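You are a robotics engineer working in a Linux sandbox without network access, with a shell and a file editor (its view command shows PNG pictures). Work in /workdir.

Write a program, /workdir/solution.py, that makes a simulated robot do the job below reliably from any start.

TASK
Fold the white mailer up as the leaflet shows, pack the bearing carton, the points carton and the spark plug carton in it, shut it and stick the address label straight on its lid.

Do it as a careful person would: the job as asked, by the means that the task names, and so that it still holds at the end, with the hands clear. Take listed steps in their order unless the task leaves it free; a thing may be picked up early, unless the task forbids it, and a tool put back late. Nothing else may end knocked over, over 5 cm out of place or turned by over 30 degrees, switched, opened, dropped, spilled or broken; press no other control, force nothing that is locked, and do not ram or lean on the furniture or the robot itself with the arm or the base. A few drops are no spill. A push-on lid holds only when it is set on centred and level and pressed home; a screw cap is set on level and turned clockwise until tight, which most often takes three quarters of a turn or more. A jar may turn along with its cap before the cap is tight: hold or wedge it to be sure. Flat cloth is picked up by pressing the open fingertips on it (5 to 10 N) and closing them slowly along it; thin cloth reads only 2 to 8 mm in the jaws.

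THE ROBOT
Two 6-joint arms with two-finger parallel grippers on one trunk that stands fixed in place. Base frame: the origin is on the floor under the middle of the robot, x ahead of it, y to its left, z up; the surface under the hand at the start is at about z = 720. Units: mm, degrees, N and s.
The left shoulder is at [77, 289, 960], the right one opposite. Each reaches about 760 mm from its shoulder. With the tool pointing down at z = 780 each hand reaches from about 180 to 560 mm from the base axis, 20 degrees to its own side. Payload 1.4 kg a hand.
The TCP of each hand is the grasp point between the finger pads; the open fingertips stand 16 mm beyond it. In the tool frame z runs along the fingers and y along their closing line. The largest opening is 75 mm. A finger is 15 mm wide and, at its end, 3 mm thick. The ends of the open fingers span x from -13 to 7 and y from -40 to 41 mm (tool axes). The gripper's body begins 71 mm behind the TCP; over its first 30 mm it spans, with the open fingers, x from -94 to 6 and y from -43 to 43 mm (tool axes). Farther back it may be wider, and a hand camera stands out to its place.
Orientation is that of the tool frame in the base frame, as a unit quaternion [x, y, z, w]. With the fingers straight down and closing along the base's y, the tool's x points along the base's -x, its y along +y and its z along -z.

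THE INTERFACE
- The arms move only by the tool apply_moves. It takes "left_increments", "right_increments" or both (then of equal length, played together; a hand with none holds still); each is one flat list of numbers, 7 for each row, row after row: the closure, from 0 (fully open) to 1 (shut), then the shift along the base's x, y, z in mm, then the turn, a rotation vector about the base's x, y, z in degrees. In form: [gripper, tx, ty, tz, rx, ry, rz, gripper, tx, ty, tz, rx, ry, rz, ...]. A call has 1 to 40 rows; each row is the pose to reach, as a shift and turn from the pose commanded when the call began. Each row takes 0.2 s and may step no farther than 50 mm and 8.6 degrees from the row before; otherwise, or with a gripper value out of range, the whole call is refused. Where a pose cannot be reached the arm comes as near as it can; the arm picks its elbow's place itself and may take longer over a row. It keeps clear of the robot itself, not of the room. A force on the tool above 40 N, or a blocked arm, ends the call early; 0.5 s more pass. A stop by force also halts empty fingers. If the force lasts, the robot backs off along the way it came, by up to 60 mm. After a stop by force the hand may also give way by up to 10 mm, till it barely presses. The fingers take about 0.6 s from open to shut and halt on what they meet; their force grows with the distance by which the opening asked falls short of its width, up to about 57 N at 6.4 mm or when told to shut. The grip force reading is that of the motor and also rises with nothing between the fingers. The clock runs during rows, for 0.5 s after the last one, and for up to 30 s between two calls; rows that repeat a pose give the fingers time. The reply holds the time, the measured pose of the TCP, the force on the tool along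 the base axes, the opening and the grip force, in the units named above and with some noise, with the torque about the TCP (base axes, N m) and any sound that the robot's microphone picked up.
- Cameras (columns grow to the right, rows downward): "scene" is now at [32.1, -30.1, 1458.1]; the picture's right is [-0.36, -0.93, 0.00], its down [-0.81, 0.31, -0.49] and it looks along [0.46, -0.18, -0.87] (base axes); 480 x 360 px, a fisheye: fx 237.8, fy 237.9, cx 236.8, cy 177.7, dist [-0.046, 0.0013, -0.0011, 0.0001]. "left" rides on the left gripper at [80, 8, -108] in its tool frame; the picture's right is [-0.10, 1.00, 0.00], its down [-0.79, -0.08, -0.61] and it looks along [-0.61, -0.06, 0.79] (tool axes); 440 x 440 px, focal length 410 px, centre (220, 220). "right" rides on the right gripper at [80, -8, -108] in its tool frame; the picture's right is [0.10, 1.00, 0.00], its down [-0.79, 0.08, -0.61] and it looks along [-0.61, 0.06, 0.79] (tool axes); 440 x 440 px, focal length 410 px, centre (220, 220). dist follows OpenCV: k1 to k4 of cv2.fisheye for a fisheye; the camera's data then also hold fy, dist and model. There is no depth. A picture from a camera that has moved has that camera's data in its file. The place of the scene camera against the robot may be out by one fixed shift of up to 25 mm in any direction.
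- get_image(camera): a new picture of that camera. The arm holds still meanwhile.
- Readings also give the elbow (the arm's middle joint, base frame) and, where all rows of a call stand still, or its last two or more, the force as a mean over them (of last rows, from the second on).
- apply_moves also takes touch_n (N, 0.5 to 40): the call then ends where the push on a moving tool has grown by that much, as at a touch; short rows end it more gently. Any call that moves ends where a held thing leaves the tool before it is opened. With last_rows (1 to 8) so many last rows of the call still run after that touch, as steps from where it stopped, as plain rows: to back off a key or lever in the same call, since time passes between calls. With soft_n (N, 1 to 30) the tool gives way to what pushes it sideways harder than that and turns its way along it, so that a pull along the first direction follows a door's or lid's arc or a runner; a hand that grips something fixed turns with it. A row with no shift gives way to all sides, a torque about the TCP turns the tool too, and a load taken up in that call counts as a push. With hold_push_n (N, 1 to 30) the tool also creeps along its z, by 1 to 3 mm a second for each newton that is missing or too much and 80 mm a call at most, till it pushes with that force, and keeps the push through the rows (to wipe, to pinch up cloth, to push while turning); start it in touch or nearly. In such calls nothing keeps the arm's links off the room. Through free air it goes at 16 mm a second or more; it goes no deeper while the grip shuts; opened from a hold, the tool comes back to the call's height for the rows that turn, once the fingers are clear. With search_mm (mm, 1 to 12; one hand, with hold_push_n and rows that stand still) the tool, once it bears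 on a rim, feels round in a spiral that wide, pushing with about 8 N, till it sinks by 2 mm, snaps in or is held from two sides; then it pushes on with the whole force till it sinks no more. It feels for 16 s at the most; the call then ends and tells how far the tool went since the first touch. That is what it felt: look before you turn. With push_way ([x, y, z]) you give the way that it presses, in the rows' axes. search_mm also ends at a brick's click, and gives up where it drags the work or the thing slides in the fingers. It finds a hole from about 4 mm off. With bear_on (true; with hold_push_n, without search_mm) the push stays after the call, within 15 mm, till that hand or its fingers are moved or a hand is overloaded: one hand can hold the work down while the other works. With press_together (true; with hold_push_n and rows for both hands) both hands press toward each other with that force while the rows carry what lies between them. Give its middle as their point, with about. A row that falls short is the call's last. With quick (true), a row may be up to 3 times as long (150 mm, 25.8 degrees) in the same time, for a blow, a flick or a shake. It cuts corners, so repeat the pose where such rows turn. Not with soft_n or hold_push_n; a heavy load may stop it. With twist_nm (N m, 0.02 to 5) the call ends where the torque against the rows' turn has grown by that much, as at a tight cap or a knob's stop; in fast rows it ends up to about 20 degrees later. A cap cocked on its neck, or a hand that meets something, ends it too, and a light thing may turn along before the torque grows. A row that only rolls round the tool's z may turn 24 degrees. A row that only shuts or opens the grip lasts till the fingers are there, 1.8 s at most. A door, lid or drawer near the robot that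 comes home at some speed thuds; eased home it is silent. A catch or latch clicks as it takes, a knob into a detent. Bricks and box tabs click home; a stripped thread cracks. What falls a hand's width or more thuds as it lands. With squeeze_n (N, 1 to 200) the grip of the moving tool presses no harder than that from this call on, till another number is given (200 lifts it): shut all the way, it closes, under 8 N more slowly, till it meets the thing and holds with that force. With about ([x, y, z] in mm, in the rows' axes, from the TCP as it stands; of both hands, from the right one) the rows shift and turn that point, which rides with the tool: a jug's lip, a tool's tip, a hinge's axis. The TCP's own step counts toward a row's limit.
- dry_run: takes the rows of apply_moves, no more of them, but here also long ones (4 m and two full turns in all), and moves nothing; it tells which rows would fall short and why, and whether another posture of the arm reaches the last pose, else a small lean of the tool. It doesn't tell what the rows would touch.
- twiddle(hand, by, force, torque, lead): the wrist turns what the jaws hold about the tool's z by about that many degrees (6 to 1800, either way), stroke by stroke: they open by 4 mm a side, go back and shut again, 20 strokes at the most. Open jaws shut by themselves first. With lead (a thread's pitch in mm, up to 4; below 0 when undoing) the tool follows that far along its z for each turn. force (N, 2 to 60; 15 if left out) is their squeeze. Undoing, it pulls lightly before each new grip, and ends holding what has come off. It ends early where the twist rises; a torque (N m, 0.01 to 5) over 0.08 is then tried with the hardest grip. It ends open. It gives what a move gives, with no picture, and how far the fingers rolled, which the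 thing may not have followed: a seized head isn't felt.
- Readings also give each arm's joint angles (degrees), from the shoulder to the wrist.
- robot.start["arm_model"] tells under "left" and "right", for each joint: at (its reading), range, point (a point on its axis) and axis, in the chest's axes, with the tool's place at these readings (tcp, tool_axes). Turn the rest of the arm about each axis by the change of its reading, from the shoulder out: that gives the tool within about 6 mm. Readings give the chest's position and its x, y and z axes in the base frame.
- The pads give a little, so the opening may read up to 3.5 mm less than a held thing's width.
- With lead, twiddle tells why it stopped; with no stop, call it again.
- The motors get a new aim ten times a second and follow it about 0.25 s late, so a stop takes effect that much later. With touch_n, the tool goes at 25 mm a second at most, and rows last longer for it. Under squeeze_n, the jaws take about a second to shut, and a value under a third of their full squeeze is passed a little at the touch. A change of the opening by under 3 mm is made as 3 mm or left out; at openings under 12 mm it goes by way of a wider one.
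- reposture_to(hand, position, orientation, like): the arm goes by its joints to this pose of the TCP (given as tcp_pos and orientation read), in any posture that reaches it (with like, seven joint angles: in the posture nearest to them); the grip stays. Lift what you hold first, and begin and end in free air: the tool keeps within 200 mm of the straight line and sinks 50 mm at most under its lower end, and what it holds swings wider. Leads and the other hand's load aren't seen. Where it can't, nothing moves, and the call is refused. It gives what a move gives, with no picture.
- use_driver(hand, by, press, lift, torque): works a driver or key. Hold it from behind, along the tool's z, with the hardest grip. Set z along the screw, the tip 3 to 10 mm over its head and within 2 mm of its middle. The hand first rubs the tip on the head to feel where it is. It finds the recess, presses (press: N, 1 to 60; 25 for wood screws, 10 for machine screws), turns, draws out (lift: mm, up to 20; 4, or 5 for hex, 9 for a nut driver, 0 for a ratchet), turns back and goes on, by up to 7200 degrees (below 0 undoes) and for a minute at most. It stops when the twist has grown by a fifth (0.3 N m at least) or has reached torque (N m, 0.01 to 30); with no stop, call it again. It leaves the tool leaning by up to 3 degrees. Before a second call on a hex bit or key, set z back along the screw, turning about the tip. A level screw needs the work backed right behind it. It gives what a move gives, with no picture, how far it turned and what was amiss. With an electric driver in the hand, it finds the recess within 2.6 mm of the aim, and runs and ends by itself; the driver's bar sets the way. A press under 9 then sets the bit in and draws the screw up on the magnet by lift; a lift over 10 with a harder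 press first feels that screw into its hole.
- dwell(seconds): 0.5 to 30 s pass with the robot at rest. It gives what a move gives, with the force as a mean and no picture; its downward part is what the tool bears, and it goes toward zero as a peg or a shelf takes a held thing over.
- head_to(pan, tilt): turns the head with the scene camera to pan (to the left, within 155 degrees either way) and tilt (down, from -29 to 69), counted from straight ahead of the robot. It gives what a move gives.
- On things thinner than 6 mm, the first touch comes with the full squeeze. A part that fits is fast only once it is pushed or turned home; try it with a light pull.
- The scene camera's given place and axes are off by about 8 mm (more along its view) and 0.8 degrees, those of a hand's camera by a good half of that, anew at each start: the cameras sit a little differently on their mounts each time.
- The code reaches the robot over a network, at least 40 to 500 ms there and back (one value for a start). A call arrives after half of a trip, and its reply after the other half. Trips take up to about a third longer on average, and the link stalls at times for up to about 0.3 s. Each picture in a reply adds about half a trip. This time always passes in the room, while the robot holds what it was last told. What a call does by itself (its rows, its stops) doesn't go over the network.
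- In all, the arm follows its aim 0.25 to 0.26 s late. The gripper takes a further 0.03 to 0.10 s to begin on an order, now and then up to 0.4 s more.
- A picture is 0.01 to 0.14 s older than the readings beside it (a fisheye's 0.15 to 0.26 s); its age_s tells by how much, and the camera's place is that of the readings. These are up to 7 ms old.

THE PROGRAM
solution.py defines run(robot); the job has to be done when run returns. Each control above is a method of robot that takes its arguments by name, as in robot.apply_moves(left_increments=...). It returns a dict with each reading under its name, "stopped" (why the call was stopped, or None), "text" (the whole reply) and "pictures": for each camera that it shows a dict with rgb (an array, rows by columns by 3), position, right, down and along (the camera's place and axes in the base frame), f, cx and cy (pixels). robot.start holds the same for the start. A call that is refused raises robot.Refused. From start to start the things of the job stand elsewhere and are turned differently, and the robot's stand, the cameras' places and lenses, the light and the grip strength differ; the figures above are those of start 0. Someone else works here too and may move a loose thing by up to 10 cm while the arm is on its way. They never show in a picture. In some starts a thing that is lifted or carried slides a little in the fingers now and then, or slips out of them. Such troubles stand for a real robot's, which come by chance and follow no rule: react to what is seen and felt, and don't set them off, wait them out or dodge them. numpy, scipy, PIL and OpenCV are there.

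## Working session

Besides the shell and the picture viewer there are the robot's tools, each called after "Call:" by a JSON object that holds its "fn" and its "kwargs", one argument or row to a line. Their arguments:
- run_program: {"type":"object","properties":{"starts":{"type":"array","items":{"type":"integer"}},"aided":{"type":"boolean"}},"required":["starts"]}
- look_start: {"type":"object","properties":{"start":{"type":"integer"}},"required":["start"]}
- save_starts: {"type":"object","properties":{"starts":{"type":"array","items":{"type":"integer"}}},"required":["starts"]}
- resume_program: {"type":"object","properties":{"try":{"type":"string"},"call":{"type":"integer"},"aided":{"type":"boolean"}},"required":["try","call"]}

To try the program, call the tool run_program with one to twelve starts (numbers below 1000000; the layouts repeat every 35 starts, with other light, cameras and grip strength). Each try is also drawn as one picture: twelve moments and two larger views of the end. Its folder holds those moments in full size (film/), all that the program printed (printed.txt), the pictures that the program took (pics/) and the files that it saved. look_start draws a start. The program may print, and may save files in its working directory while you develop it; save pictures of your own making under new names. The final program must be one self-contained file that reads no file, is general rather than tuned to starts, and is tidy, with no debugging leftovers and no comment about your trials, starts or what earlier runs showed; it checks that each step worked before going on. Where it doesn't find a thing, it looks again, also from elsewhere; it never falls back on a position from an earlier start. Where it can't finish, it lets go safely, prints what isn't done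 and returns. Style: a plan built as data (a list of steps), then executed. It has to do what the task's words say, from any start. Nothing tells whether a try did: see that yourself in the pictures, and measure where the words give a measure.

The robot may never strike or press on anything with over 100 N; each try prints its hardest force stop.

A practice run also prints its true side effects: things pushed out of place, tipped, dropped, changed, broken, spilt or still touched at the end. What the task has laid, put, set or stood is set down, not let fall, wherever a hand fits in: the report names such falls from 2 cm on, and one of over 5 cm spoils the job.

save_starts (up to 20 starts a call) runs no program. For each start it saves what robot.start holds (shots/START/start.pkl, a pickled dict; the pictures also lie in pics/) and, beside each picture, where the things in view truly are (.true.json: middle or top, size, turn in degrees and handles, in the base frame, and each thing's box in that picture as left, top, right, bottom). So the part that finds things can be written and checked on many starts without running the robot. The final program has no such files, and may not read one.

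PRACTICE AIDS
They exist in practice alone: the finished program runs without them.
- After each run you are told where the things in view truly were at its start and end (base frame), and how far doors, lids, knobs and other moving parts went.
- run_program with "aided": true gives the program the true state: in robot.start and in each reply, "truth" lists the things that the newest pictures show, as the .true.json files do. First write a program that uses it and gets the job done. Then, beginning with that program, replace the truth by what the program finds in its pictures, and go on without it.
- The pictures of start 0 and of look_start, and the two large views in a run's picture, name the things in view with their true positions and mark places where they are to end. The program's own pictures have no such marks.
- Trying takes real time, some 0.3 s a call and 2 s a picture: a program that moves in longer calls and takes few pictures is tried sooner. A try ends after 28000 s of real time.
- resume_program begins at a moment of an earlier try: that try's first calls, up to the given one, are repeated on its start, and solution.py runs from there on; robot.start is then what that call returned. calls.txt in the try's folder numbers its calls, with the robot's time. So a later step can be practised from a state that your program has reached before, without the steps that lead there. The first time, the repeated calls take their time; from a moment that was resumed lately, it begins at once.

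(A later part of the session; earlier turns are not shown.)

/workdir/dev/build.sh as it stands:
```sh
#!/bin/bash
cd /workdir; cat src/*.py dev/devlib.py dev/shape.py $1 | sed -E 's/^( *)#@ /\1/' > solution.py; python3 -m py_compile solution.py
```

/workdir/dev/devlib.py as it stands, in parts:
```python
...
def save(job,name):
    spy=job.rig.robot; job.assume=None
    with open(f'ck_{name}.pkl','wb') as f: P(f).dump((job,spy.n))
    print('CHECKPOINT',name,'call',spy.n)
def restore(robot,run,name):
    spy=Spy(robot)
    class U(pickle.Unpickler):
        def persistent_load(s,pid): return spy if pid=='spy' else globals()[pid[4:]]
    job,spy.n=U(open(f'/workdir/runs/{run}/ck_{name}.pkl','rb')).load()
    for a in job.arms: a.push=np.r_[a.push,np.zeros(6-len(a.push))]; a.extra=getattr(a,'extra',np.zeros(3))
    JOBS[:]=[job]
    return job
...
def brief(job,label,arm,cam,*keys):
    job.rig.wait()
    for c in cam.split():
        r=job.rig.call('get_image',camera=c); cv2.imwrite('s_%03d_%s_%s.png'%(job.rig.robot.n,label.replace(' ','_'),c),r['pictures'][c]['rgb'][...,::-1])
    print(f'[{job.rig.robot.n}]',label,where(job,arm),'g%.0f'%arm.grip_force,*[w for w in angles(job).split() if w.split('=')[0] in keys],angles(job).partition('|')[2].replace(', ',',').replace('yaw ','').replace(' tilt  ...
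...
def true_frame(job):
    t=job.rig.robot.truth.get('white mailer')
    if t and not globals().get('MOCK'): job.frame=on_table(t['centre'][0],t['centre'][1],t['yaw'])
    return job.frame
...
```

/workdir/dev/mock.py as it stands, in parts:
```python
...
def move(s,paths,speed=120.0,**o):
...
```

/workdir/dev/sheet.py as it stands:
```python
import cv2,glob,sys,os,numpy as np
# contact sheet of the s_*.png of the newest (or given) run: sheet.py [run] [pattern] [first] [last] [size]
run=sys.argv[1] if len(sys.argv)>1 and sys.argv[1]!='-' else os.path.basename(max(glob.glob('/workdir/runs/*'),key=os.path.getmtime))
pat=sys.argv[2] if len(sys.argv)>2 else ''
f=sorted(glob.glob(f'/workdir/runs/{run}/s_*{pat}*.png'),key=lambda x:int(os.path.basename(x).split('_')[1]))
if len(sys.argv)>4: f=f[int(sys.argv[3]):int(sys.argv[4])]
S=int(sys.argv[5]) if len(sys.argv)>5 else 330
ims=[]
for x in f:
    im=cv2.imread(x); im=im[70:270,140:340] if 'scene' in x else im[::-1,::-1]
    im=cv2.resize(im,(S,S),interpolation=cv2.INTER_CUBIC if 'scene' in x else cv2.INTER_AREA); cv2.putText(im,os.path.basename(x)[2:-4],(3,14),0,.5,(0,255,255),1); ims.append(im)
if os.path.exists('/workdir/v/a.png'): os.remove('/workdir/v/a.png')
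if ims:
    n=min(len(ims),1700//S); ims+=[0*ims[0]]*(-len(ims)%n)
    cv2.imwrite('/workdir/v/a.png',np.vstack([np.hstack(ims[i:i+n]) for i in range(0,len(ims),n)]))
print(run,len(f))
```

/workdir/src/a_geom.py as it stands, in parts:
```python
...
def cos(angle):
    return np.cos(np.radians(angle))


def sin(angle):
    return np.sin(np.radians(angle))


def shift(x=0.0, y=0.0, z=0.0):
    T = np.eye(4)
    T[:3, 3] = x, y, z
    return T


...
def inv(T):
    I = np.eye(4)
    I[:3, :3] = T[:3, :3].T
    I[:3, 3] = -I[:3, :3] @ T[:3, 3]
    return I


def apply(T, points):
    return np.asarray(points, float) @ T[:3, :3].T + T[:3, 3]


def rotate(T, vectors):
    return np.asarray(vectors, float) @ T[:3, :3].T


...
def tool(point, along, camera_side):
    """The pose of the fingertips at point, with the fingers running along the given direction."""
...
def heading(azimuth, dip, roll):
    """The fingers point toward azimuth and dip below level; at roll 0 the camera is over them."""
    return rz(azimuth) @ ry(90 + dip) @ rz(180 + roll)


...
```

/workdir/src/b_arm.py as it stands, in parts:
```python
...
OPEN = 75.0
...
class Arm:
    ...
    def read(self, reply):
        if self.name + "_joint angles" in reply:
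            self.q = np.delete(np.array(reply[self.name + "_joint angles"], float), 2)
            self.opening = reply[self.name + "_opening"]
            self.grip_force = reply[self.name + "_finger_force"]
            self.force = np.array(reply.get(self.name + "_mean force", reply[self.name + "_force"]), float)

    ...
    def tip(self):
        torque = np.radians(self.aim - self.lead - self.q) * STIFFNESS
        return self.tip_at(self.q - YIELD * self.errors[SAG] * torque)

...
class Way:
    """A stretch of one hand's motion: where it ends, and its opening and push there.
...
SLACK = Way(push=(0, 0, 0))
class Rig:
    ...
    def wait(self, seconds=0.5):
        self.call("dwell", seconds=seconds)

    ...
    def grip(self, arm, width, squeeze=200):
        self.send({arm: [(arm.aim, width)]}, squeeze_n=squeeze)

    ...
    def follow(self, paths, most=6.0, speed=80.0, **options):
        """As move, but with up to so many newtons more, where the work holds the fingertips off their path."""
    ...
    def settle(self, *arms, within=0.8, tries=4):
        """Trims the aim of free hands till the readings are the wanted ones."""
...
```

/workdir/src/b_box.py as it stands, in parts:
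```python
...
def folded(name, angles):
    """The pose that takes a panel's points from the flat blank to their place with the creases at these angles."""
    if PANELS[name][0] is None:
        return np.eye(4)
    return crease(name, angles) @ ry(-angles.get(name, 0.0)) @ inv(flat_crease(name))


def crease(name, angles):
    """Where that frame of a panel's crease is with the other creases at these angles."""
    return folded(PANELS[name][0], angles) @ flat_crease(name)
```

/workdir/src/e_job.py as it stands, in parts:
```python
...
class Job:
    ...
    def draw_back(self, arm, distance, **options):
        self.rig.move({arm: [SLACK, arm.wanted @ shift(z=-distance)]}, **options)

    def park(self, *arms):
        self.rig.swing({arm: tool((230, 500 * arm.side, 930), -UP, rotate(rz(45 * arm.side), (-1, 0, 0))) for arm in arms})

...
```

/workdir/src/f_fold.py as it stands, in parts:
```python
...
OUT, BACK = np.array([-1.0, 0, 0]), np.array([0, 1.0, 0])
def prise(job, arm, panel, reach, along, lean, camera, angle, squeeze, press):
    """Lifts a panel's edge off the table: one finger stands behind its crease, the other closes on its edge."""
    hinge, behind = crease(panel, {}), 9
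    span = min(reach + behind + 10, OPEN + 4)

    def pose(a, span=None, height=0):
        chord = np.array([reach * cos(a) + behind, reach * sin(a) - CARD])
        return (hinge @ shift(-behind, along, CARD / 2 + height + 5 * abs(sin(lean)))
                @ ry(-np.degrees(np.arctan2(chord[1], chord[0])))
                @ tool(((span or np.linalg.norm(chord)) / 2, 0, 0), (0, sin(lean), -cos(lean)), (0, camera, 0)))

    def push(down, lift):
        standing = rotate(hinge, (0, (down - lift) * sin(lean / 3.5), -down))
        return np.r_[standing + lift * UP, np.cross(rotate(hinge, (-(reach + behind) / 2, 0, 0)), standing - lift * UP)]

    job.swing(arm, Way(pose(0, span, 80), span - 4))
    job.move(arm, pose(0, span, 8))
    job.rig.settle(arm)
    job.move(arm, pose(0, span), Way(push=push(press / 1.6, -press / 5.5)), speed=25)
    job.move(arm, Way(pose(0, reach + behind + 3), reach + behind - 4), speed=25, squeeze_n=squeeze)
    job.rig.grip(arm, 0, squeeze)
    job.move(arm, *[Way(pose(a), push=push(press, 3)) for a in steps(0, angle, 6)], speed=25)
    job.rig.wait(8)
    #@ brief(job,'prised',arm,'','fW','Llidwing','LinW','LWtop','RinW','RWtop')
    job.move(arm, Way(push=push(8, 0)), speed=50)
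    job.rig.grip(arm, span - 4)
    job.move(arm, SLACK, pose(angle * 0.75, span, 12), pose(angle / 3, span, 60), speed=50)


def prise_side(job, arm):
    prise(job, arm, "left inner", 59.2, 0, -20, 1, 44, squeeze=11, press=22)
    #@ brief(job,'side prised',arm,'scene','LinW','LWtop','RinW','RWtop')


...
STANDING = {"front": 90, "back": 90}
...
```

Call:
{"fn": "resume_program", "kwargs": {
  "try": "048_start18",
  "call": 283,
  "aided": true
}}

```text
start 18: the program ran to its end; ended at 815 s after 153 calls; force stops 0; side effects: pk mailer is still touched; picture: runs/050_start18/film.png
truly, at the start (base frame, mm): white mailer middle [434.0, 31.0, 721.0], turned -88.0 degrees; bearing carton middle [612.0, 225.0, 729.0], turned 66.0 degrees; white mailer inside top [438.0, 31.0, 723.0], turned -88.0 degrees; points carton middle [446.0, -271.0, 730.0], turned -70.0 degrees; spark plug carton middle [565.0, 334.0, 732.0], turned -166.0 degrees; address label middle [598.0, -321.0, 795.0], turned -72.0 degrees; white mailer right front ear middle [347.0, -100.0, 721.0], turned to -0.0 degrees (shut 90.0, open 0.0); white mailer front wall middle [342.0, 28.0, 721.0], turned to 0.0 degrees (shut 90.0, open 0.0); white mailer right outer wall middle [438.0, -103.0, 721.0], turned to 0.0 degrees (shut 90.0, open 0.0); white mailer right wall top middle [439.0, -137.0, 721.0], turned to 0.0 degrees (shut 90.0, open 0.0); white mailer right inner wall middle [440.0, -171.0, 721.0], turned to 0.0 degrees (shut 90.0, open 0.0); white mailer left front ear middle [339.0, 155.0, 721.0], turned to -0.0 degrees (shut 90.0, open 0.0); white mailer right back ear middle [529.0, -94.0, 721.0], turned to 0.0 degrees (shut 90.0, open 0.0); white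 mailer left inner wall middle [428.0, 232.0, 721.0], turned to 0.0 degrees (shut 90.0, open 0.0); white mailer back wall middle [526.0, 33.0, 721.0], turned to -0.0 degrees (shut 90.0, open 0.0); white mailer left outer wall middle [430.0, 164.0, 721.0], turned to 0.0 degrees (shut 90.0, open 0.0)
truly, at the end (base frame, mm): white mailer middle [427.0, 18.0, 721.0], turned -90.0 degrees; bearing carton middle [395.0, 443.0, 729.0], turned 40.0 degrees; white mailer inside top [431.0, 18.0, 723.0], turned -90.0 degrees; points carton middle [446.0, -271.0, 730.0], turned -70.0 degrees; address label middle [598.0, -321.0, 795.0], turned -72.0 degrees; white mailer left inner wall middle [426.0, 131.0, 784.0], turned to 81.4 degrees (shut 90.0, open 0.0); white mailer front wall middle [366.0, 18.0, 752.0], turned to 91.4 degrees (shut 90.0, open 0.0); white mailer back wall middle [489.0, 19.0, 752.0], turned to 88.1 degrees (shut 90.0, open 0.0); white mailer left front ear middle [393.0, 118.0, 750.0], turned to 89.3 degrees (shut 90.0, open 0.0); white mailer left wall top middle [426.0, 160.0, 773.0], turned to 31.1 degrees (shut 90.0, open 0.0); white mailer right outer wall middle [428.0, -116.0, 722.0], turned to 0.0 degrees (shut 90.0, open 0.0); white mailer left outer wall middle [426.0, 141.0, 746.0], turned to 52.0 degrees (shut 90.0, open 0.0); white mailer right front ear middle [349.0, -103.0, 751.0], turned to -41.4 degrees (shut 90.0, open 0.0); white mailer right back ear middle [496.0, -108.0, 750.0], turned to -13.3 degrees (shut 90.0, open 0.0); white mailer left lid wing middle [491.0, 133.0, 844.0], turned to 2.2 degrees (shut 90.0, open 0.0); white mailer lid middle [493.0, 19.0, 842.0], turned to -0.3 degrees (shut 90.0, open 0.0)
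truly, parts that move: white mailer right front ear turns from 90 (shut) to 0 (open) degrees: -0 at the start, -73.5 to -0 on the way, -41.4 at the end; white mailer front wall turns from 90 (shut) to 0 (open) degrees: 0 at the start, 0 to 159.5 on the way, 91.4 at the end; white mailer right outer wall turns from 90 (shut) to 0 (open) degrees: 0 at the start, -0.1 to 0.1 on the way, 0 at the end; white mailer right wall top turns from 90 (shut) to 0 (open) degrees: 0 at the start, -0.3 to 8.8 on the way, -0.3 at the end; white mailer right inner wall turns from 90 (shut) to 0 (open) degrees: 0 at the start, 0 to 40.5 on the way, 18.7 at the end; white mailer left front ear turns from 90 (shut) to 0 (open) degrees: -0 at the start, -73.5 to 154.1 on the way, 89.3 at the end; white mailer right back ear turns from 90 (shut) to 0 (open) degrees: 0 at the start, -27.8 to 0 on the way, -13.3 at the end; white mailer left inner wall turns from 90 (shut) to 0 (open) degrees: 0 at the start, 0 to 140.4 on the way, 81.4 at the end
[304] shoved r [ 35.4 -60.9 114.5] F[-0.4 -0.2 -1.1] w40 g0 fW=90  [426,16,721] -89
[311] hold r [ 6.7 -1.8  3.3] F[ 0.5 -0.7 19.1] w0 g42 fW=90  [426,16,721] -89
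[330] back ear l [-59.9  50.3  37. ] F[-0.6 -1.  -1. ] w0 g41 bW=70 fW=90 LbE=151 LfE=-42 RbE=-13 RfE=-42  [426,16,721] -89
[352] front ear l [-60.5 -46.8  33.5] F[-0.8 -0.8  0.8] w0 g42 bW=70 fW=82 LbE=90 LfE=154 RbE=-13 RfE=-42  [426,16,721] -89
CHECKPOINT ears call 354
[368] nudged l [-87.1 -66.4  38.1] F[ 0.1 -3.9  1.6] w0 g42 bW=70 fW=92 LbE=90 LfE=92 RbE=-13 RfE=-42  [426,15,721] -89
[372] nudged l [-91.2  66.8  33.1] F[-1.4  5.6 -1.5] w0 g42 bW=92 fW=92 LbE=90 LfE=92 RbE=-13 RfE=-42  [427,15,721] -89
[374] walls l [-158.3   82.7   93.1] F[ 0.3 -0.4 -1. ] w0 g42 bW=88 fW=92 LbE=90 lid=0 RbE=-13 RfE=-42  [427,15,721] -89
CHECKPOINT walls call 374
[385] under l [-214.6    0.8    1.6] F[-0.9  1.7 -0.8] w0 g42 bW=88 fW=92 LbE=90 LinW=19 LoutW=0 LWtop=0  [427,15,721] -89
[397] up l [-87.6   1.1 102.9] F[-0.2  1.3 -0.1] w0 g42 bW=88 fW=92 LbE=90 LfE=92 LinW=28 LoutW=86 LWtop=6  [427,15,721] -89
[406] over l [-91.7   0.6  62. ] F[-0.8 -0.3  2.5] w56 g0 bW=88 fW=92 LbE=90 LfE=92 LinW=99 LoutW=84 LWtop=11  [427,15,721] -89
CHECKPOINT overleft call 406
[415] 147 l [-83.9 -10.6  15.8] F[ 7.5 -2.2  2.7] w33 g2 bW=88 fW=92 LbE=90 LfE=90 LinW=140 LoutW=90 LWtop=11  [426,16,721] -89
   [417] STOP stopped in row 1 (left hand): the held thing left the tool; the commanded pose is now the measured one
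[422] 171 l [-91.8  -9.5  10.6] F[ 5.  -0.3 -1.1] w17 g2 bW=88 fW=92 LbE=90 LfE=90 LinW=127 LoutW=90 LWtop=43  [427,18,721] -90
   [423] STOP stopped in row 1 (left hand): the held thing left the tool; the commanded pose is now the measured one
[429] squeezed l [-97.5  -7.8  10.3] F[2.5 0.9 4.4] w8 g55 bW=88 fW=91 LbE=90 LfE=90 LinW=122 LoutW=90 LWtop=57  [427,18,721] -90
CHECKPOINT sqleft call 429
[434] side done l [-102.8  -45.3   97.6] F[ 0.8  1.6 -0.4] w30 g0 bW=88 fW=91 LfE=89 LinW=81 LoutW=52 LWtop=31  [427,18,721] -90
CHECKPOINT left call 434
[436] end l [-103.2  -45.9   97. ] F[ 0.4  1.2 -0.3] w30 r [32.7 -2.4  3. ] F[ 2.5 -2.7 24.5] w0 | bW=88 fW=91 LfE=89 LinW=81 Llidwing=2 LoutW=52 LWtop=31 lid=0 RfE=-41 Rlidwing=0 RoutW=0 | [427, 18, 721] yaw -90 tilt 0
```

```bash
cd /workdir && for r in 044 045; do echo $r; cut -c1-200 runs/${r}_start18/printed.txt; done; grep -n "" runs/050_start18/moves.txt | sed -n '75,112p' | cut -c1-150; python3 dev/sheet.py 050_start18 left 2 8 420
```

```text
044
[288] edge l [-210.2    1.2    2.8] F[-3.2 -2.2  3.9] w30 g0 bW=74 fW=76 LbE=72 LinW=0 LoutW=0 LWtop=0  [443,31,721] -87
[299] 44 l [-168.9   -0.8   90.6] F[-2.2  0.4 -0.4] w30 g1 bW=74 fW=76 LbE=72 LfE=74 LinW=11 LoutW=34 LWtop=12  [443,31,721] -87
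[302] set l [-216.    -2.2   61.8] F[ 0.5 -0.3  0.7] w30 g0 bW=74 fW=76 LbE=72 LfE=74 LinW=0 LoutW=14 LWtop=0  [443,31,721] -87
[313] up l [-109.9   -1.4  115. ] F[-0.6  1.8 -0.2] w0 g43 bW=72 fW=75 LbE=86 LinW=6 LoutW=80 LWtop=7  [443,31,721] -87
CHECKPOINT up call 313
[325] over l [-82.4   1.8  65.6] F[-0.6 -1.7  4.5] w56 g0 bW=72 fW=75 LfE=95 LinW=46 LoutW=90 LWtop=49  [444,31,721] -87
CHECKPOINT over call 325
[331] 140 l [-78.7   4.7  46. ] F[-0.7 -3.2 11.7] w35 g20 bW=74 fW=75 LfE=89 LinW=107 LoutW=89 LWtop=23  [444,31,721] -87
[336] 165 l [-82.7   4.8  43.5] F[-1.6 -6.5 20. ] w28 g47 bW=76 fW=76 LfE=89 LinW=112 LoutW=89 LWtop=28  [444,31,721] -87
[341] squeezed l [-87.4   5.1  42.8] F[ 0.  -2.9 11.3] w21 g25 bW=79 fW=79 LfE=89 LinW=114 LoutW=90 LWtop=38  [444,31,721] -87
[345] opened l [-87.9   5.8  39.5] F[ 1.3 -0.9  2.5] w30 g1 bW=80 fW=80 LfE=89 LinW=108 LoutW=89 LWtop=40  [444,31,721] -87
[349] end l [-100.9  -27.6   85.1] F[0.6 1.6 0. ] w30 g0 bW=80 fW=80 LfE=80 LinW=72 LoutW=55 LWtop=27  [444,31,721] -87
CHECKPOINT side call 349
045
[331] 126 l [-74.    0.6  43. ] F[-0.4  0.7  9.4] w49 g0 bW=74 fW=74 LfE=95 LinW=97 LoutW=92 LWtop=28  [444,31,721] -87
   [333] STOP stopped in row 1 (left hand): the held thing left the tool; the commanded pose is now the measured one
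   [334] STOP stopped in row 2 (left hand): the held thing left the tool; the commanded pose is now the measured one
[338] 147 l [-79.4   1.5  35. ] F[ 2.1 -0.3 17.9] w36 g10 bW=77 fW=77 LfE=89 LinW=109 LoutW=89 LWtop=32  [444,31,721] -87
[343] 170 l [-86.9   1.1  32.3] F[ 4.3 -4.1 25.8] w22 g30 bW=80 fW=80 LfE=89 LinW=114 LoutW=90 LWtop=45  [444,31,722] -87
[348] squeezed l [-94.    2.5  27.8] F[ 1.6 -1.5 12.7] w8 g52 bW=82 fW=82 LfE=90 LinW=122 LoutW=90 LWtop=57  [445,31,722] -87
[352] down l [-94.8   3.8  28.8] F[-0.2 -2.2 25.1] w8 g52 bW=82 fW=82 LfE=90 LinW=121 LoutW=90 LWtop=58  [445,31,722] -87
CHECKPOINT sq call 352
[356] opened l [-97.3  -2.1  15.4] F[0.8 0.2 1.2] w30 g1 bW=82 fW=82 LbE=89 LfE=89 LinW=110 LoutW=89 LWtop=48  [442,44,721] -87
[360] end l [-100.6  -39.7   89.9] F[ 0.8  1.4 -0.1] w30 g0 bW=81 fW=82 LfE=81 LinW=72 LoutW=52 LWtop=33  [433,36,721] -84
CHECKPOINT side call 360
75:408 l want[-80.  -4.  47.] miss[ 1. -6. -4.] push[ 0.  -1.2 -1.5] w56 g0
76:409 l want[-82.  -4.  41.] miss[ 3. -6. -4.] push[-0.3 -0.8 -1.7] w53 g1
77:410 l want[-83.  -4.  36.] miss[ 6. -7. -6.] push[-0.7 -0.4 -1.9] w50 g1
78:411 l want[-85.  -4.  31.] miss[ 9. -7. -2.] push[-1.5 -0.1 -1.5] w47 g15
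79:412 l want[-87.  -4.  27.] miss[11. -7. -0.] push[-2.4  0.6 -1.7] w45 g29
80:413 l want[-90.  -4.  24.] miss[14. -7.  2.] push[-3.4  1.5 -2.3] w44 g47
81:416 l want[-93.  -4.  21.] miss[ 8. -6. -6.] push[-3.2  1.1 -1. ] w29 g6
82:419 l want[-96.  -4.  18.] miss[ 7. -6. -5.] push[-3.2  1.  -1. ] w26 g2
83:420 l want[-99.  -4.  17.] miss[ 8. -5. -6.] push[-3.3  0.9 -1.1] w18 g5
84:425 l want[-100.   -4.   16.] miss[ 7. -4. -5.] push[ 0.  0. -4.] w17 g2
85:430 l want[-100.   -4.   16.] miss[ 2. -4. -6.] push[0. 0. 0.] w8 g55
86:432 l want[-100.  -47.   95.] miss[0. 5. 4.] push[0. 0. 0.] w30 g0
050_start18 4
```

View /workdir/v/a.png

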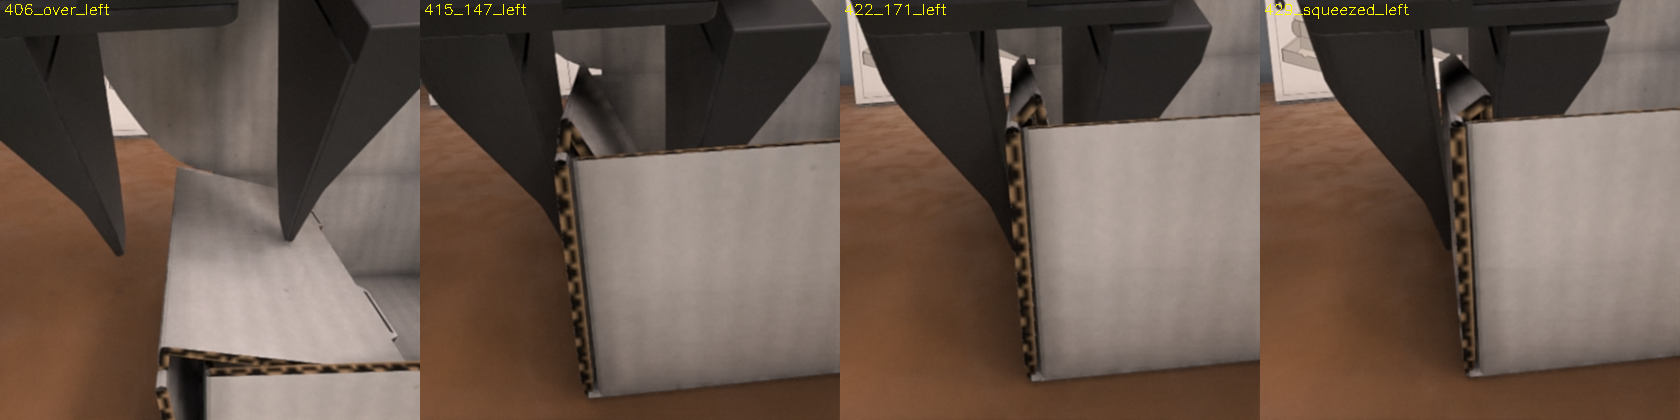

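```bash
cd /workdir && python3 - <<'EOF'
s=open('src/f_fold.py').read()
s=s.replace('''    hinge, behind = crease(panel, {}), 9
''','''    hinge, behind = crease(panel, {}), min(9, OPEN - 3 - reach)
''')
s=s.replace('''prise(job, arm, "left inner", 59.2, 0, -20, 1, 44, squeeze=11, press=22)''','''prise(job, arm, "left top", 66, 0, -20, 1, 50, squeeze=11, press=22)''')
open('src/f_fold.py','w').write(s)
EOF
cat > dev/x.py <<'EOF'
def run(robot):
    job=restore(robot,'046_start18','clear')
    rig,L,R=job.rig,job.left,job.right
    job.assume={}
    prise_side(job,R); true_frame(job); job.park(R); prise_side(job,L); job.move(L,Way(shift(0,-60,130)@heading(0,90,90))); true_frame(job); save(job,'prised')
EOF
dev/build.sh dev/x.py && python3 dev/mock.py 35 | grep -v '^--' | head -6
```

```text
(no output)
```

Call:
{"fn": "resume_program", "kwargs": {
  "try": "046_start18",
  "call": 82,
  "aided": true
}}

```text
start 18: the program ran to its end; ended at 279 s after 46 calls; force stops 0; side effects: none; picture: runs/051_start18/film.png
truly, at the start (base frame, mm): white mailer middle [434.0, 31.0, 721.0], turned -88.0 degrees; bearing carton middle [612.0, 225.0, 729.0], turned 66.0 degrees; white mailer inside top [438.0, 31.0, 723.0], turned -88.0 degrees; points carton middle [446.0, -271.0, 730.0], turned -70.0 degrees; spark plug carton middle [565.0, 334.0, 732.0], turned -166.0 degrees; address label middle [598.0, -321.0, 795.0], turned -72.0 degrees; white mailer right front ear middle [347.0, -100.0, 721.0], turned to -0.0 degrees (shut 90.0, open 0.0); white mailer front wall middle [342.0, 28.0, 721.0], turned to 0.0 degrees (shut 90.0, open 0.0); white mailer right outer wall middle [438.0, -103.0, 721.0], turned to 0.0 degrees (shut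 90.0, open 0.0); white mailer right wall top middle [439.0, -137.0, 721.0], turned to 0.0 degrees (shut 90.0, open 0.0); white mailer right inner wall middle [440.0, -171.0, 721.0], turned to 0.0 degrees (shut 90.0, open 0.0); white mailer left front ear middle [339.0, 155.0, 721.0], turned to -0.0 degrees (shut 90.0, open 0.0); white mailer right back ear middle [529.0, -94.0, 721.0], turned to 0.0 degrees (shut 90.0, open 0.0); white mailer left inner wall middle [428.0, 232.0, 721.0], turned to 0.0 degrees (shut 90.0, open 0.0); white mailer back wall middle [526.0, 33.0, 721.0], turned to -0.0 degrees (shut 90.0, open 0.0); white mailer left outer wall middle [430.0, 164.0, 721.0], turned to 0.0 degrees (shut 90.0, open 0.0)
truly, at the end (base frame, mm): white mailer middle [434.0, 34.0, 722.0], turned -88.0 degrees; bearing carton middle [395.0, 443.0, 729.0], turned 40.0 degrees; white mailer inside top [438.0, 34.0, 723.0], turned -88.0 degrees; points carton middle [446.0, -271.0, 730.0], turned -70.0 degrees; spark plug carton middle [565.0, 334.0, 732.0], turned -166.0 degrees; address label middle [598.0, -321.0, 795.0], turned -72.0 degrees; white mailer front wall middle [342.0, 32.0, 722.0], turned to 0.0 degrees (shut 90.0, open 0.0); white mailer left front ear middle [339.0, 159.0, 722.0], turned to 0.0 degrees (shut 90.0, open 0.0); white mailer right front ear middle [346.0, -96.0, 722.0], turned to 0.0 degrees (shut 90.0, open 0.0); white mailer left outer wall middle [430.0, 168.0, 722.0], turned to 0.0 degrees (shut 90.0, open 0.0); white mailer right outer wall middle [437.0, -100.0, 722.0], turned to 0.0 degrees (shut 90.0, open 0.0); white mailer back wall middle [526.0, 36.0, 722.0], turned to -0.0 degrees (shut 90.0, open 0.0); white mailer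 left wall top middle [429.0, 202.0, 722.0], turned to -0.3 degrees (shut 90.0, open 0.0); white mailer right wall top middle [438.0, -134.0, 722.0], turned to -0.3 degrees (shut 90.0, open 0.0); white mailer left back ear middle [521.0, 164.0, 722.0], turned to 0.0 degrees (shut 90.0, open 0.0); white mailer left inner wall middle [428.0, 232.0, 734.0], turned to 24.5 degrees (shut 90.0, open 0.0)
truly, parts that move: white mailer right front ear turns from 90 (shut) to 0 (open) degrees: -0 at the start, -0 to -0 on the way, 0 at the end; white mailer front wall turns from 90 (shut) to 0 (open) degrees: 0 at the start, 0 to 0 on the way, 0 at the end; white mailer right outer wall turns from 90 (shut) to 0 (open) degrees: 0 at the start, -0.1 to 0 on the way, 0 at the end; white mailer right wall top turns from 90 (shut) to 0 (open) degrees: 0 at the start, -0.3 to 0.9 on the way, -0.3 at the end; white mailer right inner wall turns from 90 (shut) to 0 (open) degrees: 0 at the start, -0.3 to 48 on the way, 24.7 at the end; white mailer left front ear turns from 90 (shut) to 0 (open) degrees: -0 at the start, -0 to -0 on the way, 0 at the end; white mailer right back ear turns from 90 (shut) to 0 (open) degrees: 0 at the start, 0 to 0 on the way, 0 at the end; white mailer left inner wall turns from 90 (shut) to 0 (open) degrees: 0 at the start, 0 to 47.8 on the way, 24.5 at the end
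[99] prised r [189.1  -3.5  25.6] F[ 0.6 -1.2 17.6] w54 g12 fW=0 LinW=0 RinW=48 RWtop=0  [434,30,722] -88
[104] side prised r [197.9  -1.3  72.7] F[-1.3  1.5 -0.6] w75 g0 LinW=0 LWtop=0 RinW=25  [434,31,722] -88
[122] prised l [-189.9   -0.1   29.2] F[-1.2 -2.9 20.2] w55 g8 fW=0 LinW=47 Llidwing=0 LWtop=0  [434,35,722] -89
[127] side prised l [-197.2   -3.    70.3] F[ 1.3  1.5 -0.6] w75 g0 LinW=24 LWtop=0  [434,34,722] -88
CHECKPOINT prised call 128
```

```bash
cd /workdir && python3 - <<'EOF'
s=open('src/f_fold.py').read()
s=s.replace('''    hinge, behind = crease(panel, {}), min(9, OPEN - 3 - reach)
''','''    hinge, behind = crease(panel, {}), 9
''')
s=s.replace('''prise(job, arm, "left top", 66, 0, -20, 1, 50, squeeze=11, press=22)''','''prise(job, arm, "left inner", 59.2, 0, -20, 1, 44, squeeze=11, press=22)''')
open('src/f_fold.py','w').write(s)
EOF
cat > dev/x.py <<'EOF'
def run(robot):
    job=restore(robot,'050_start18','walls')
    rig,L,R=job.rig,job.left,job.right; arm=L
    K=('LoutW','LWtop','LinW')
    def angles(outer, top, inner): return {**STANDING, "left outer": outer, "left top": top, "left inner": inner}
    def jaws(point, tilt, lean=0): return tool(point, (sin(tilt) * cos(lean), sin(lean), -cos(tilt) * cos(lean)), -BACK)
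    def stick(o,t,i,reach,F=0,Ft=0,tilt=None):
        P=folded("left inner",angles(o,t,i)); a=o+t+i
        T=jaws(apply(P,(-171-reach,0,-2)),np.interp(a,(15,90,180),(45,30,5)) if tilt is None else tilt,np.interp(a,(40,120),(0,28)))
        return Way(T,0,rotate(P,(-Ft,0,F)))
    entry = lambda x, height=0: Way(jaws((x, 0, 4 + height), 45), 0)
    job.move(arm, entry(-245, 80), entry(-245, 4)); rig.settle(arm); job.move(arm, entry(-213), speed=40)
    job.follow(arm, *[stick(a,5,25,np.interp(a,(40,90),(32,22)),2.2) for a in (0, 5, *range(10, 91, 10))], most=4)
    brief(job,'up',arm,'',*K); save(job,'up')
    job.move(R,Way(push=(6,1,-18)))
    job.move(L,stick(90,5,25,14,3,0)); brief(job,'low',L,'left',*K)
    for t,F in ((8,6),(12,8),(20,10),(35,11),(50,11),(65,11),(80,11)):
        job.move(L,stick(90,t,30,14,F,1.5),speed=30); brief(job,'t%d F%d'%(t,F),L,'',*K)
    brief(job,'end',L,'left',*K)
EOF
dev/build.sh dev/x.py && python3 dev/mock.py 35 | grep -v '^--' | head -6
```

```text
(no output)
```

Call:
{"fn": "resume_program", "kwargs": {
  "try": "050_start18",
  "call": 374,
  "aided": true
}}

```text
start 18: the program ran to its end; ended at 788 s after 39 calls; force stops 0; side effects: pk mailer is still touched; pk mailer left inner is still touched; picture: runs/052_start18/film.png
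truly, at the start (base frame, mm): white mailer middle [434.0, 31.0, 721.0], turned -88.0 degrees; bearing carton middle [612.0, 225.0, 729.0], turned 66.0 degrees; white mailer inside top [438.0, 31.0, 723.0], turned -88.0 degrees; points carton middle [446.0, -271.0, 730.0], turned -70.0 degrees; spark plug carton middle [565.0, 334.0, 732.0], turned -166.0 degrees; address label middle [598.0, -321.0, 795.0], turned -72.0 degrees; white mailer right front ear middle [347.0, -100.0, 721.0], turned to -0.0 degrees (shut 90.0, open 0.0); white mailer front wall middle [342.0, 28.0, 721.0], turned to 0.0 degrees (shut 90.0, open 0.0); white mailer right outer wall middle [438.0, -103.0, 721.0], turned to 0.0 degrees (shut 90.0, open 0.0); white mailer right wall top middle [439.0, -137.0, 721.0], turned to 0.0 degrees (shut 90.0, open 0.0); white mailer right inner wall middle [440.0, -171.0, 721.0], turned to 0.0 degrees (shut 90.0, open 0.0); white mailer left front ear middle [339.0, 155.0, 721.0], turned to -0.0 degrees (shut 90.0, open 0.0); white mailer right back ear middle [529.0, -94.0, 721.0], turned to 0.0 degrees (shut 90.0, open 0.0); white mailer left inner wall middle [428.0, 232.0, 721.0], turned to 0.0 degrees (shut 90.0, open 0.0); white mailer back wall middle [526.0, 33.0, 721.0], turned to -0.0 degrees (shut 90.0, open 0.0); white mailer left outer wall middle [430.0, 164.0, 721.0], turned to 0.0 degrees (shut 90.0, open 0.0)
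truly, at the end (base frame, mm): white mailer middle [426.0, 15.0, 721.0], turned -89.0 degrees; bearing carton middle [395.0, 443.0, 729.0], turned 40.0 degrees; white mailer inside top [430.0, 15.0, 723.0], turned -89.0 degrees; points carton middle [446.0, -271.0, 730.0], turned -70.0 degrees; address label middle [598.0, -321.0, 795.0], turned -72.0 degrees; white mailer left wall top middle [425.0, 117.0, 783.0], turned to 75.7 degrees (shut 90.0, open 0.0); white mailer left inner wall middle [425.0, 104.0, 756.0], turned to 88.1 degrees (shut 90.0, open 0.0); white mailer left front ear middle [392.0, 115.0, 750.0], turned to 89.5 degrees (shut 90.0, open 0.0); white mailer left outer wall middle [425.0, 119.0, 752.0], turned to 88.7 degrees (shut 90.0, open 0.0); white mailer front wall middle [366.0, 14.0, 752.0], turned to 91.3 degrees (shut 90.0, open 0.0); white mailer back wall middle [489.0, 16.0, 752.0], turned to 87.8 degrees (shut 90.0, open 0.0); white mailer right outer wall middle [429.0, -119.0, 722.0], turned to 0.0 degrees (shut 90.0, open 0.0); white mailer right front ear middle [349.0, -106.0, 751.0], turned to -41.4 degrees (shut 90.0, open 0.0); white mailer right back ear middle [497.0, -110.0, 750.0], turned to -13.4 degrees (shut 90.0, open 0.0); white mailer left lid wing middle [490.0, 131.0, 843.0], turned to 2.2 degrees (shut 90.0, open 0.0); white mailer lid middle [493.0, 16.0, 842.0], turned to -0.3 degrees (shut 90.0, open 0.0)
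truly, parts that move: white mailer right front ear turns from 90 (shut) to 0 (open) degrees: -0 at the start, -41.6 to -0 on the way, -41.4 at the end; white mailer front wall turns from 90 (shut) to 0 (open) degrees: 0 at the start, 0 to 95 on the way, 91.3 at the end; white mailer right outer wall turns from 90 (shut) to 0 (open) degrees: 0 at the start, 0 to 0.1 on the way, 0 at the end; white mailer right wall top turns from 90 (shut) to 0 (open) degrees: 0 at the start, 0 to 0 on the way, 0 at the end; white mailer right inner wall turns from 90 (shut) to 0 (open) degrees: 0 at the start, 0 to 18.7 on the way, 18.7 at the end; white mailer left front ear turns from 90 (shut) to 0 (open) degrees: -0 at the start, -41.6 to 154.1 on the way, 89.5 at the end; white mailer right back ear turns from 90 (shut) to 0 (open) degrees: 0 at the start, -13.5 to 0 on the way, -13.4 at the end; white mailer left inner wall turns from 90 (shut) to 0 (open) degrees: 0 at the start, 0 to 88.3 on the way, 88.1 at the end
[393] up l [-97.6  -1.5  86.9] F[-0.6  1.6 -0.1] w0 g42 LinW=25 LoutW=86 LWtop=5  [427,15,721] -89
CHECKPOINT up call 393
[397] low l [-93.6  -2.2  82.5] F[-1.2  0.   2.5] w0 g43 LinW=26 LoutW=90 LWtop=6  [427,15,721] -89
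[399] t8 F6 l [-90.3  -2.4  81. ] F[-5.4 -1.6  1.8] w0 g42 LinW=31 LoutW=90 LWtop=11  [427,15,721] -89
[401] t12 F8 l [-88.6  -2.   78.9] F[-6.6 -1.   2.4] w0 g43 LinW=36 LoutW=90 LWtop=16  [427,15,721] -89
[403] t20 F10 l [-75.6  -4.7  77.6] F[-4.5 -0.7  3.1] w0 g42 LinW=37 LoutW=90 LWtop=35  [427,15,721] -89
[405] t35 F11 l [-62.9  -8.5  69.8] F[-1.6  0.2  2.6] w0 g42 LinW=38 LoutW=90 LWtop=54  [427,15,721] -89
[407] t50 F11 l [-68.2 -12.4  57.2] F[-0.5  0.6  3.1] w0 g42 LinW=41 LoutW=84 LWtop=79  [427,15,721] -89
[409] t65 F11 l [-70.3 -12.1  52.5] F[1.4 0.4 5.1] w0 g42 LinW=59 LoutW=85 LWtop=72  [427,15,721] -89
[411] t80 F11 l [-80.1 -17.8  39.7] F[4.  1.1 4.8] w0 g42 LinW=88 LoutW=89 LWtop=76  [426,15,721] -89
[413] end l [-80.4 -17.6  39.7] F[3.6 1.3 5.4] w0 g42 LinW=88 LoutW=89 LWtop=76  [426,15,721] -89
```

```bash
cd /workdir && cat > dev/x.py <<'EOF'
def run(robot):
    job=restore(robot,'052_start18','up')
    rig,L,R=job.rig,job.left,job.right; arm=L
    K=('LoutW','LWtop','LinW')
    def angles(outer, top, inner): return {**STANDING, "left outer": outer, "left top": top, "left inner": inner}
    def jaws(point, tilt, lean=0): return tool(point, (sin(tilt) * cos(lean), sin(lean), -cos(tilt) * cos(lean)), -BACK)
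    def stick(o,t,i,reach,F=0,Ft=0,w=0):
        P=folded("left inner",angles(o,t,i)); a=o+t+i
        T=jaws(apply(P,(-171-reach,0,-2)),np.interp(a,(90,180,230),(30,8,0)),28)
        return Way(T@shift(0,np.sign(T[:3,1]@OUT)*w/2,0),w,rotate(P,(-Ft,0,F))+[0,0.25*max(0,-rotate(P,(-Ft,0,F))[2]),0])
    job.move(R,Way(push=(6,1,-18)))
    job.move(L,stick(90,5,25,14,3,0))
    for t,i,r,F,w in ((8,30,14,6,0),(12,30,14,8,0),(20,30,14,10,10),(35,32,18,9,40),(50,35,24,7,58),(68,38,30,6,58),(82,40,34,5.5,55),(88,50,36,5.5,48),(90,62,38,5.5,40),(90,75,40,5.5,30)):
        job.move(L,stick(90,t,i,r,F,1.5,w),speed=30); brief(job,'t%d F%d'%(t,F),L,'left' if t in(50,82) else '',*K)
    brief(job,'rolled',L,'left',*K); save(job,'rolled')
    job.move(R,Way(push=(1,1,-17)))
    job.move(L, Way(jaws((-100, 0, 22), 0, 28),14, push=(0,0.7,-3)),speed=30); brief(job,'14',L,'left',*K)
    rig.grip(L,0); rig.wait(2); brief(job,'squeezed',L,'left',*K)
    job.move(arm, SLACK); rig.grip(arm, 30); brief(job,'open',L,'left',*K); job.draw_back(arm, 90); brief(job,'end',L,'',*K); save(job,'left')
EOF
dev/build.sh dev/x.py && python3 dev/mock.py 35 | grep -v '^--' | head -6
```

```text
(no output)
```

Call:
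{"fn": "resume_program", "kwargs": {
  "try": "052_start18",
  "call": 393,
  "aided": true
}}

```text
start 18: the program ran to its end; ended at 811 s after 40 calls; force stops 0; side effects: pk mailer is still touched; pk mailer left inner is still touched; picture: runs/053_start18/film.png
truly, at the start (base frame, mm): white mailer middle [434.0, 31.0, 721.0], turned -88.0 degrees; bearing carton middle [612.0, 225.0, 729.0], turned 66.0 degrees; white mailer inside top [438.0, 31.0, 723.0], turned -88.0 degrees; points carton middle [446.0, -271.0, 730.0], turned -70.0 degrees; spark plug carton middle [565.0, 334.0, 732.0], turned -166.0 degrees; address label middle [598.0, -321.0, 795.0], turned -72.0 degrees; white mailer right front ear middle [347.0, -100.0, 721.0], turned to -0.0 degrees (shut 90.0, open 0.0); white mailer front wall middle [342.0, 28.0, 721.0], turned to 0.0 degrees (shut 90.0, open 0.0); white mailer right outer wall middle [438.0, -103.0, 721.0], turned to 0.0 degrees (shut 90.0, open 0.0); white mailer right wall top middle [439.0, -137.0, 721.0], turned to 0.0 degrees (shut 90.0, open 0.0); white mailer right inner wall middle [440.0, -171.0, 721.0], turned to 0.0 degrees (shut 90.0, open 0.0); white mailer left front ear middle [339.0, 155.0, 721.0], turned to -0.0 degrees (shut 90.0, open 0.0); white mailer right back ear middle [529.0, -94.0, 721.0], turned to 0.0 degrees (shut 90.0, open 0.0); white mailer left inner wall middle [428.0, 232.0, 721.0], turned to 0.0 degrees (shut 90.0, open 0.0); white mailer back wall middle [526.0, 33.0, 721.0], turned to -0.0 degrees (shut 90.0, open 0.0); white mailer left outer wall middle [430.0, 164.0, 721.0], turned to 0.0 degrees (shut 90.0, open 0.0)
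truly, at the end (base frame, mm): white mailer middle [427.0, 15.0, 721.0], turned -89.0 degrees; bearing carton middle [395.0, 443.0, 729.0], turned 40.0 degrees; white mailer inside top [431.0, 15.0, 723.0], turned -89.0 degrees; points carton middle [446.0, -271.0, 730.0], turned -70.0 degrees; spark plug carton middle [565.0, 334.0, 732.0], turned -166.0 degrees; address label middle [598.0, -321.0, 795.0], turned -72.0 degrees; white mailer left inner wall middle [425.0, 146.0, 803.0], turned to 15.4 degrees (shut 90.0, open 0.0); white mailer front wall middle [367.0, 14.0, 752.0], turned to 92.2 degrees (shut 90.0, open 0.0); white mailer back wall middle [494.0, 16.0, 752.0], turned to 80.3 degrees (shut 90.0, open 0.0); white mailer left wall top middle [425.0, 157.0, 772.0], turned to 45.3 degrees (shut 90.0, open 0.0); white mailer left front ear middle [393.0, 115.0, 750.0], turned to 88.8 degrees (shut 90.0, open 0.0); white mailer right outer wall middle [429.0, -119.0, 722.0], turned to 0.0 degrees (shut 90.0, open 0.0); white mailer left outer wall middle [425.0, 138.0, 745.0], turned to 50.4 degrees (shut 90.0, open 0.0); white mailer right front ear middle [350.0, -106.0, 751.0], turned to -41.4 degrees (shut 90.0, open 0.0); white mailer right back ear middle [501.0, -111.0, 749.0], turned to -13.3 degrees (shut 90.0, open 0.0); white mailer left back ear middle [465.0, 119.0, 755.0], turned to 83.4 degrees (shut 90.0, open 0.0)
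truly, parts that move: white mailer right front ear turns from 90 (shut) to 0 (open) degrees: -0 at the start, -41.5 to -0 on the way, -41.4 at the end; white mailer front wall turns from 90 (shut) to 0 (open) degrees: 0 at the start, 0 to 92.2 on the way, 92.2 at the end; white mailer right outer wall turns from 90 (shut) to 0 (open) degrees: 0 at the start, 0 to 0 on the way, 0 at the end; white mailer right wall top turns from 90 (shut) to 0 (open) degrees: 0 at the start, 0 to 0 on the way, 0 at the end; white mailer right inner wall turns from 90 (shut) to 0 (open) degrees: 0 at the start, 0 to 0 on the way, 0 at the end; white mailer left front ear turns from 90 (shut) to 0 (open) degrees: -0 at the start, -0 to 91.6 on the way, 88.8 at the end; white mailer right back ear turns from 90 (shut) to 0 (open) degrees: 0 at the start, -13.4 to 0 on the way, -13.3 at the end; white mailer left inner wall turns from 90 (shut) to 0 (open) degrees: 0 at the start, 0 to 39.6 on the way, 15.4 at the end
[397] t8 F6 l [-90.1  -3.3  80.8] F[-5.2 -2.   1.7] w0 g42 LinW=32 LoutW=90 LWtop=12  [427,15,721] -89
[399] t12 F8 l [-87.4  -3.2  78.8] F[-6.5 -2.3  2.4] w0 g42 LinW=36 LoutW=90 LWtop=17  [427,15,721] -89
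[401] t20 F10 l [-80.3  -2.7  77.8] F[-4.8 -1.6  2.9] w10 g0 LinW=40 LoutW=90 LWtop=28  [427,15,721] -89
[403] t35 F9 l [-65.2  -2.8  83.8] F[-0.6 -3.8  7.1] w40 g0 LinW=38 LoutW=90 LWtop=31  [427,15,721] -89
[406] t50 F7 l [-103.7   -1.2   59.4] F[-2.3 -1.7  3.3] w58 g1 LinW=32 LoutW=40 LWtop=79  [427,15,721] -89
[408] t68 F6 l [-118.     0.5   45.7] F[-2.8 -0.9  2.7] w58 g1 LinW=30 LoutW=24 LWtop=72  [427,15,721] -89
[411] t82 F5 l [-120.1    1.3   42.5] F[-2.9 -1.6  5.3] w55 g2 LinW=30 LoutW=22 LWtop=73  [427,15,721] -89
[413] t88 F5 l [-124.6    5.2   38.2] F[-2.3 -1.6  7.4] w48 g2 LinW=30 LoutW=19 LWtop=75  [427,15,721] -89
[415] t90 F5 l [-143.2   -4.    20.1] F[-2.4 -0.7  5.3] w40 g0 LinW=23 LoutW=22 LWtop=50  [427,15,721] -89
[417] t90 F5 l [-142.4   -4.3   18.9] F[-1.  -0.3  5.3] w31 g4 LinW=22 LoutW=20 LWtop=66  [427,15,721] -89
[419] rolled l [-142.4   -4.3   18.9] F[-1.1 -0.5  5.6] w31 g4 LinW=22 LoutW=20 LWtop=66  [427,15,721] -89
CHECKPOINT rolled call 419
[423] 14 l [-148.1   -4.    24.3] F[-6.8 -2.7 13.1] w18 g31 LinW=12 LoutW=23 LWtop=80  [427,15,721] -89
[427] squeezed l [-149.7   -4.9   26.9] F[-7.3 -3.8 15.4] w13 g49 LinW=4 LoutW=26 LWtop=81  [427,15,721] -89
[431] open l [-143.9   -5.2   20.2] F[-6.1 -0.3  4.4] w31 g3 LinW=14 LoutW=21 LWtop=69  [427,15,721] -89
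[433] end l [-105.3  -38.8  102.5] F[ 0.   1.7 -0.2] w30 g0 LinW=15 LoutW=50 LWtop=45  [427,15,721] -89
CHECKPOINT left call 433
```

```bash
cd /workdir && python3 - <<'EOF'
s=open('dev/x.py').read()
a=s.index("    for t,i,r,F,w in"); b=s.index("    brief(job,'rolled'")
s=s[:a]+'''    for F in np.arange(6,16,1.5):
        job.move(L,stick(90,15,32,14,F,1.5),speed=30); brief(job,'F%.1f'%F,L,'',*K)
        if apply(inv(job.frame),L.tip[:3,3])[0]>-82: break
    for t,i,r,F,w in ((40,35,26,4,0),(50,35,33,3.5,0),(52,35,34,3.5,28),(54,35,34,3.5,54),(68,36,34,4,54),(82,38,35,4.5,52),(88,48,36,5,46),(90,60,38,5,38),(90,73,40,5,30)):
        job.move(L,stick(90,t,i,r,F,1.0,w),speed=30); brief(job,'t%d F%d'%(t,F),L,'left' if t in(54,82) else '',*K)
'''+s[b:]
open('dev/x.py','w').write(s)
EOF
dev/build.sh dev/x.py
```

```text
(no output)
```

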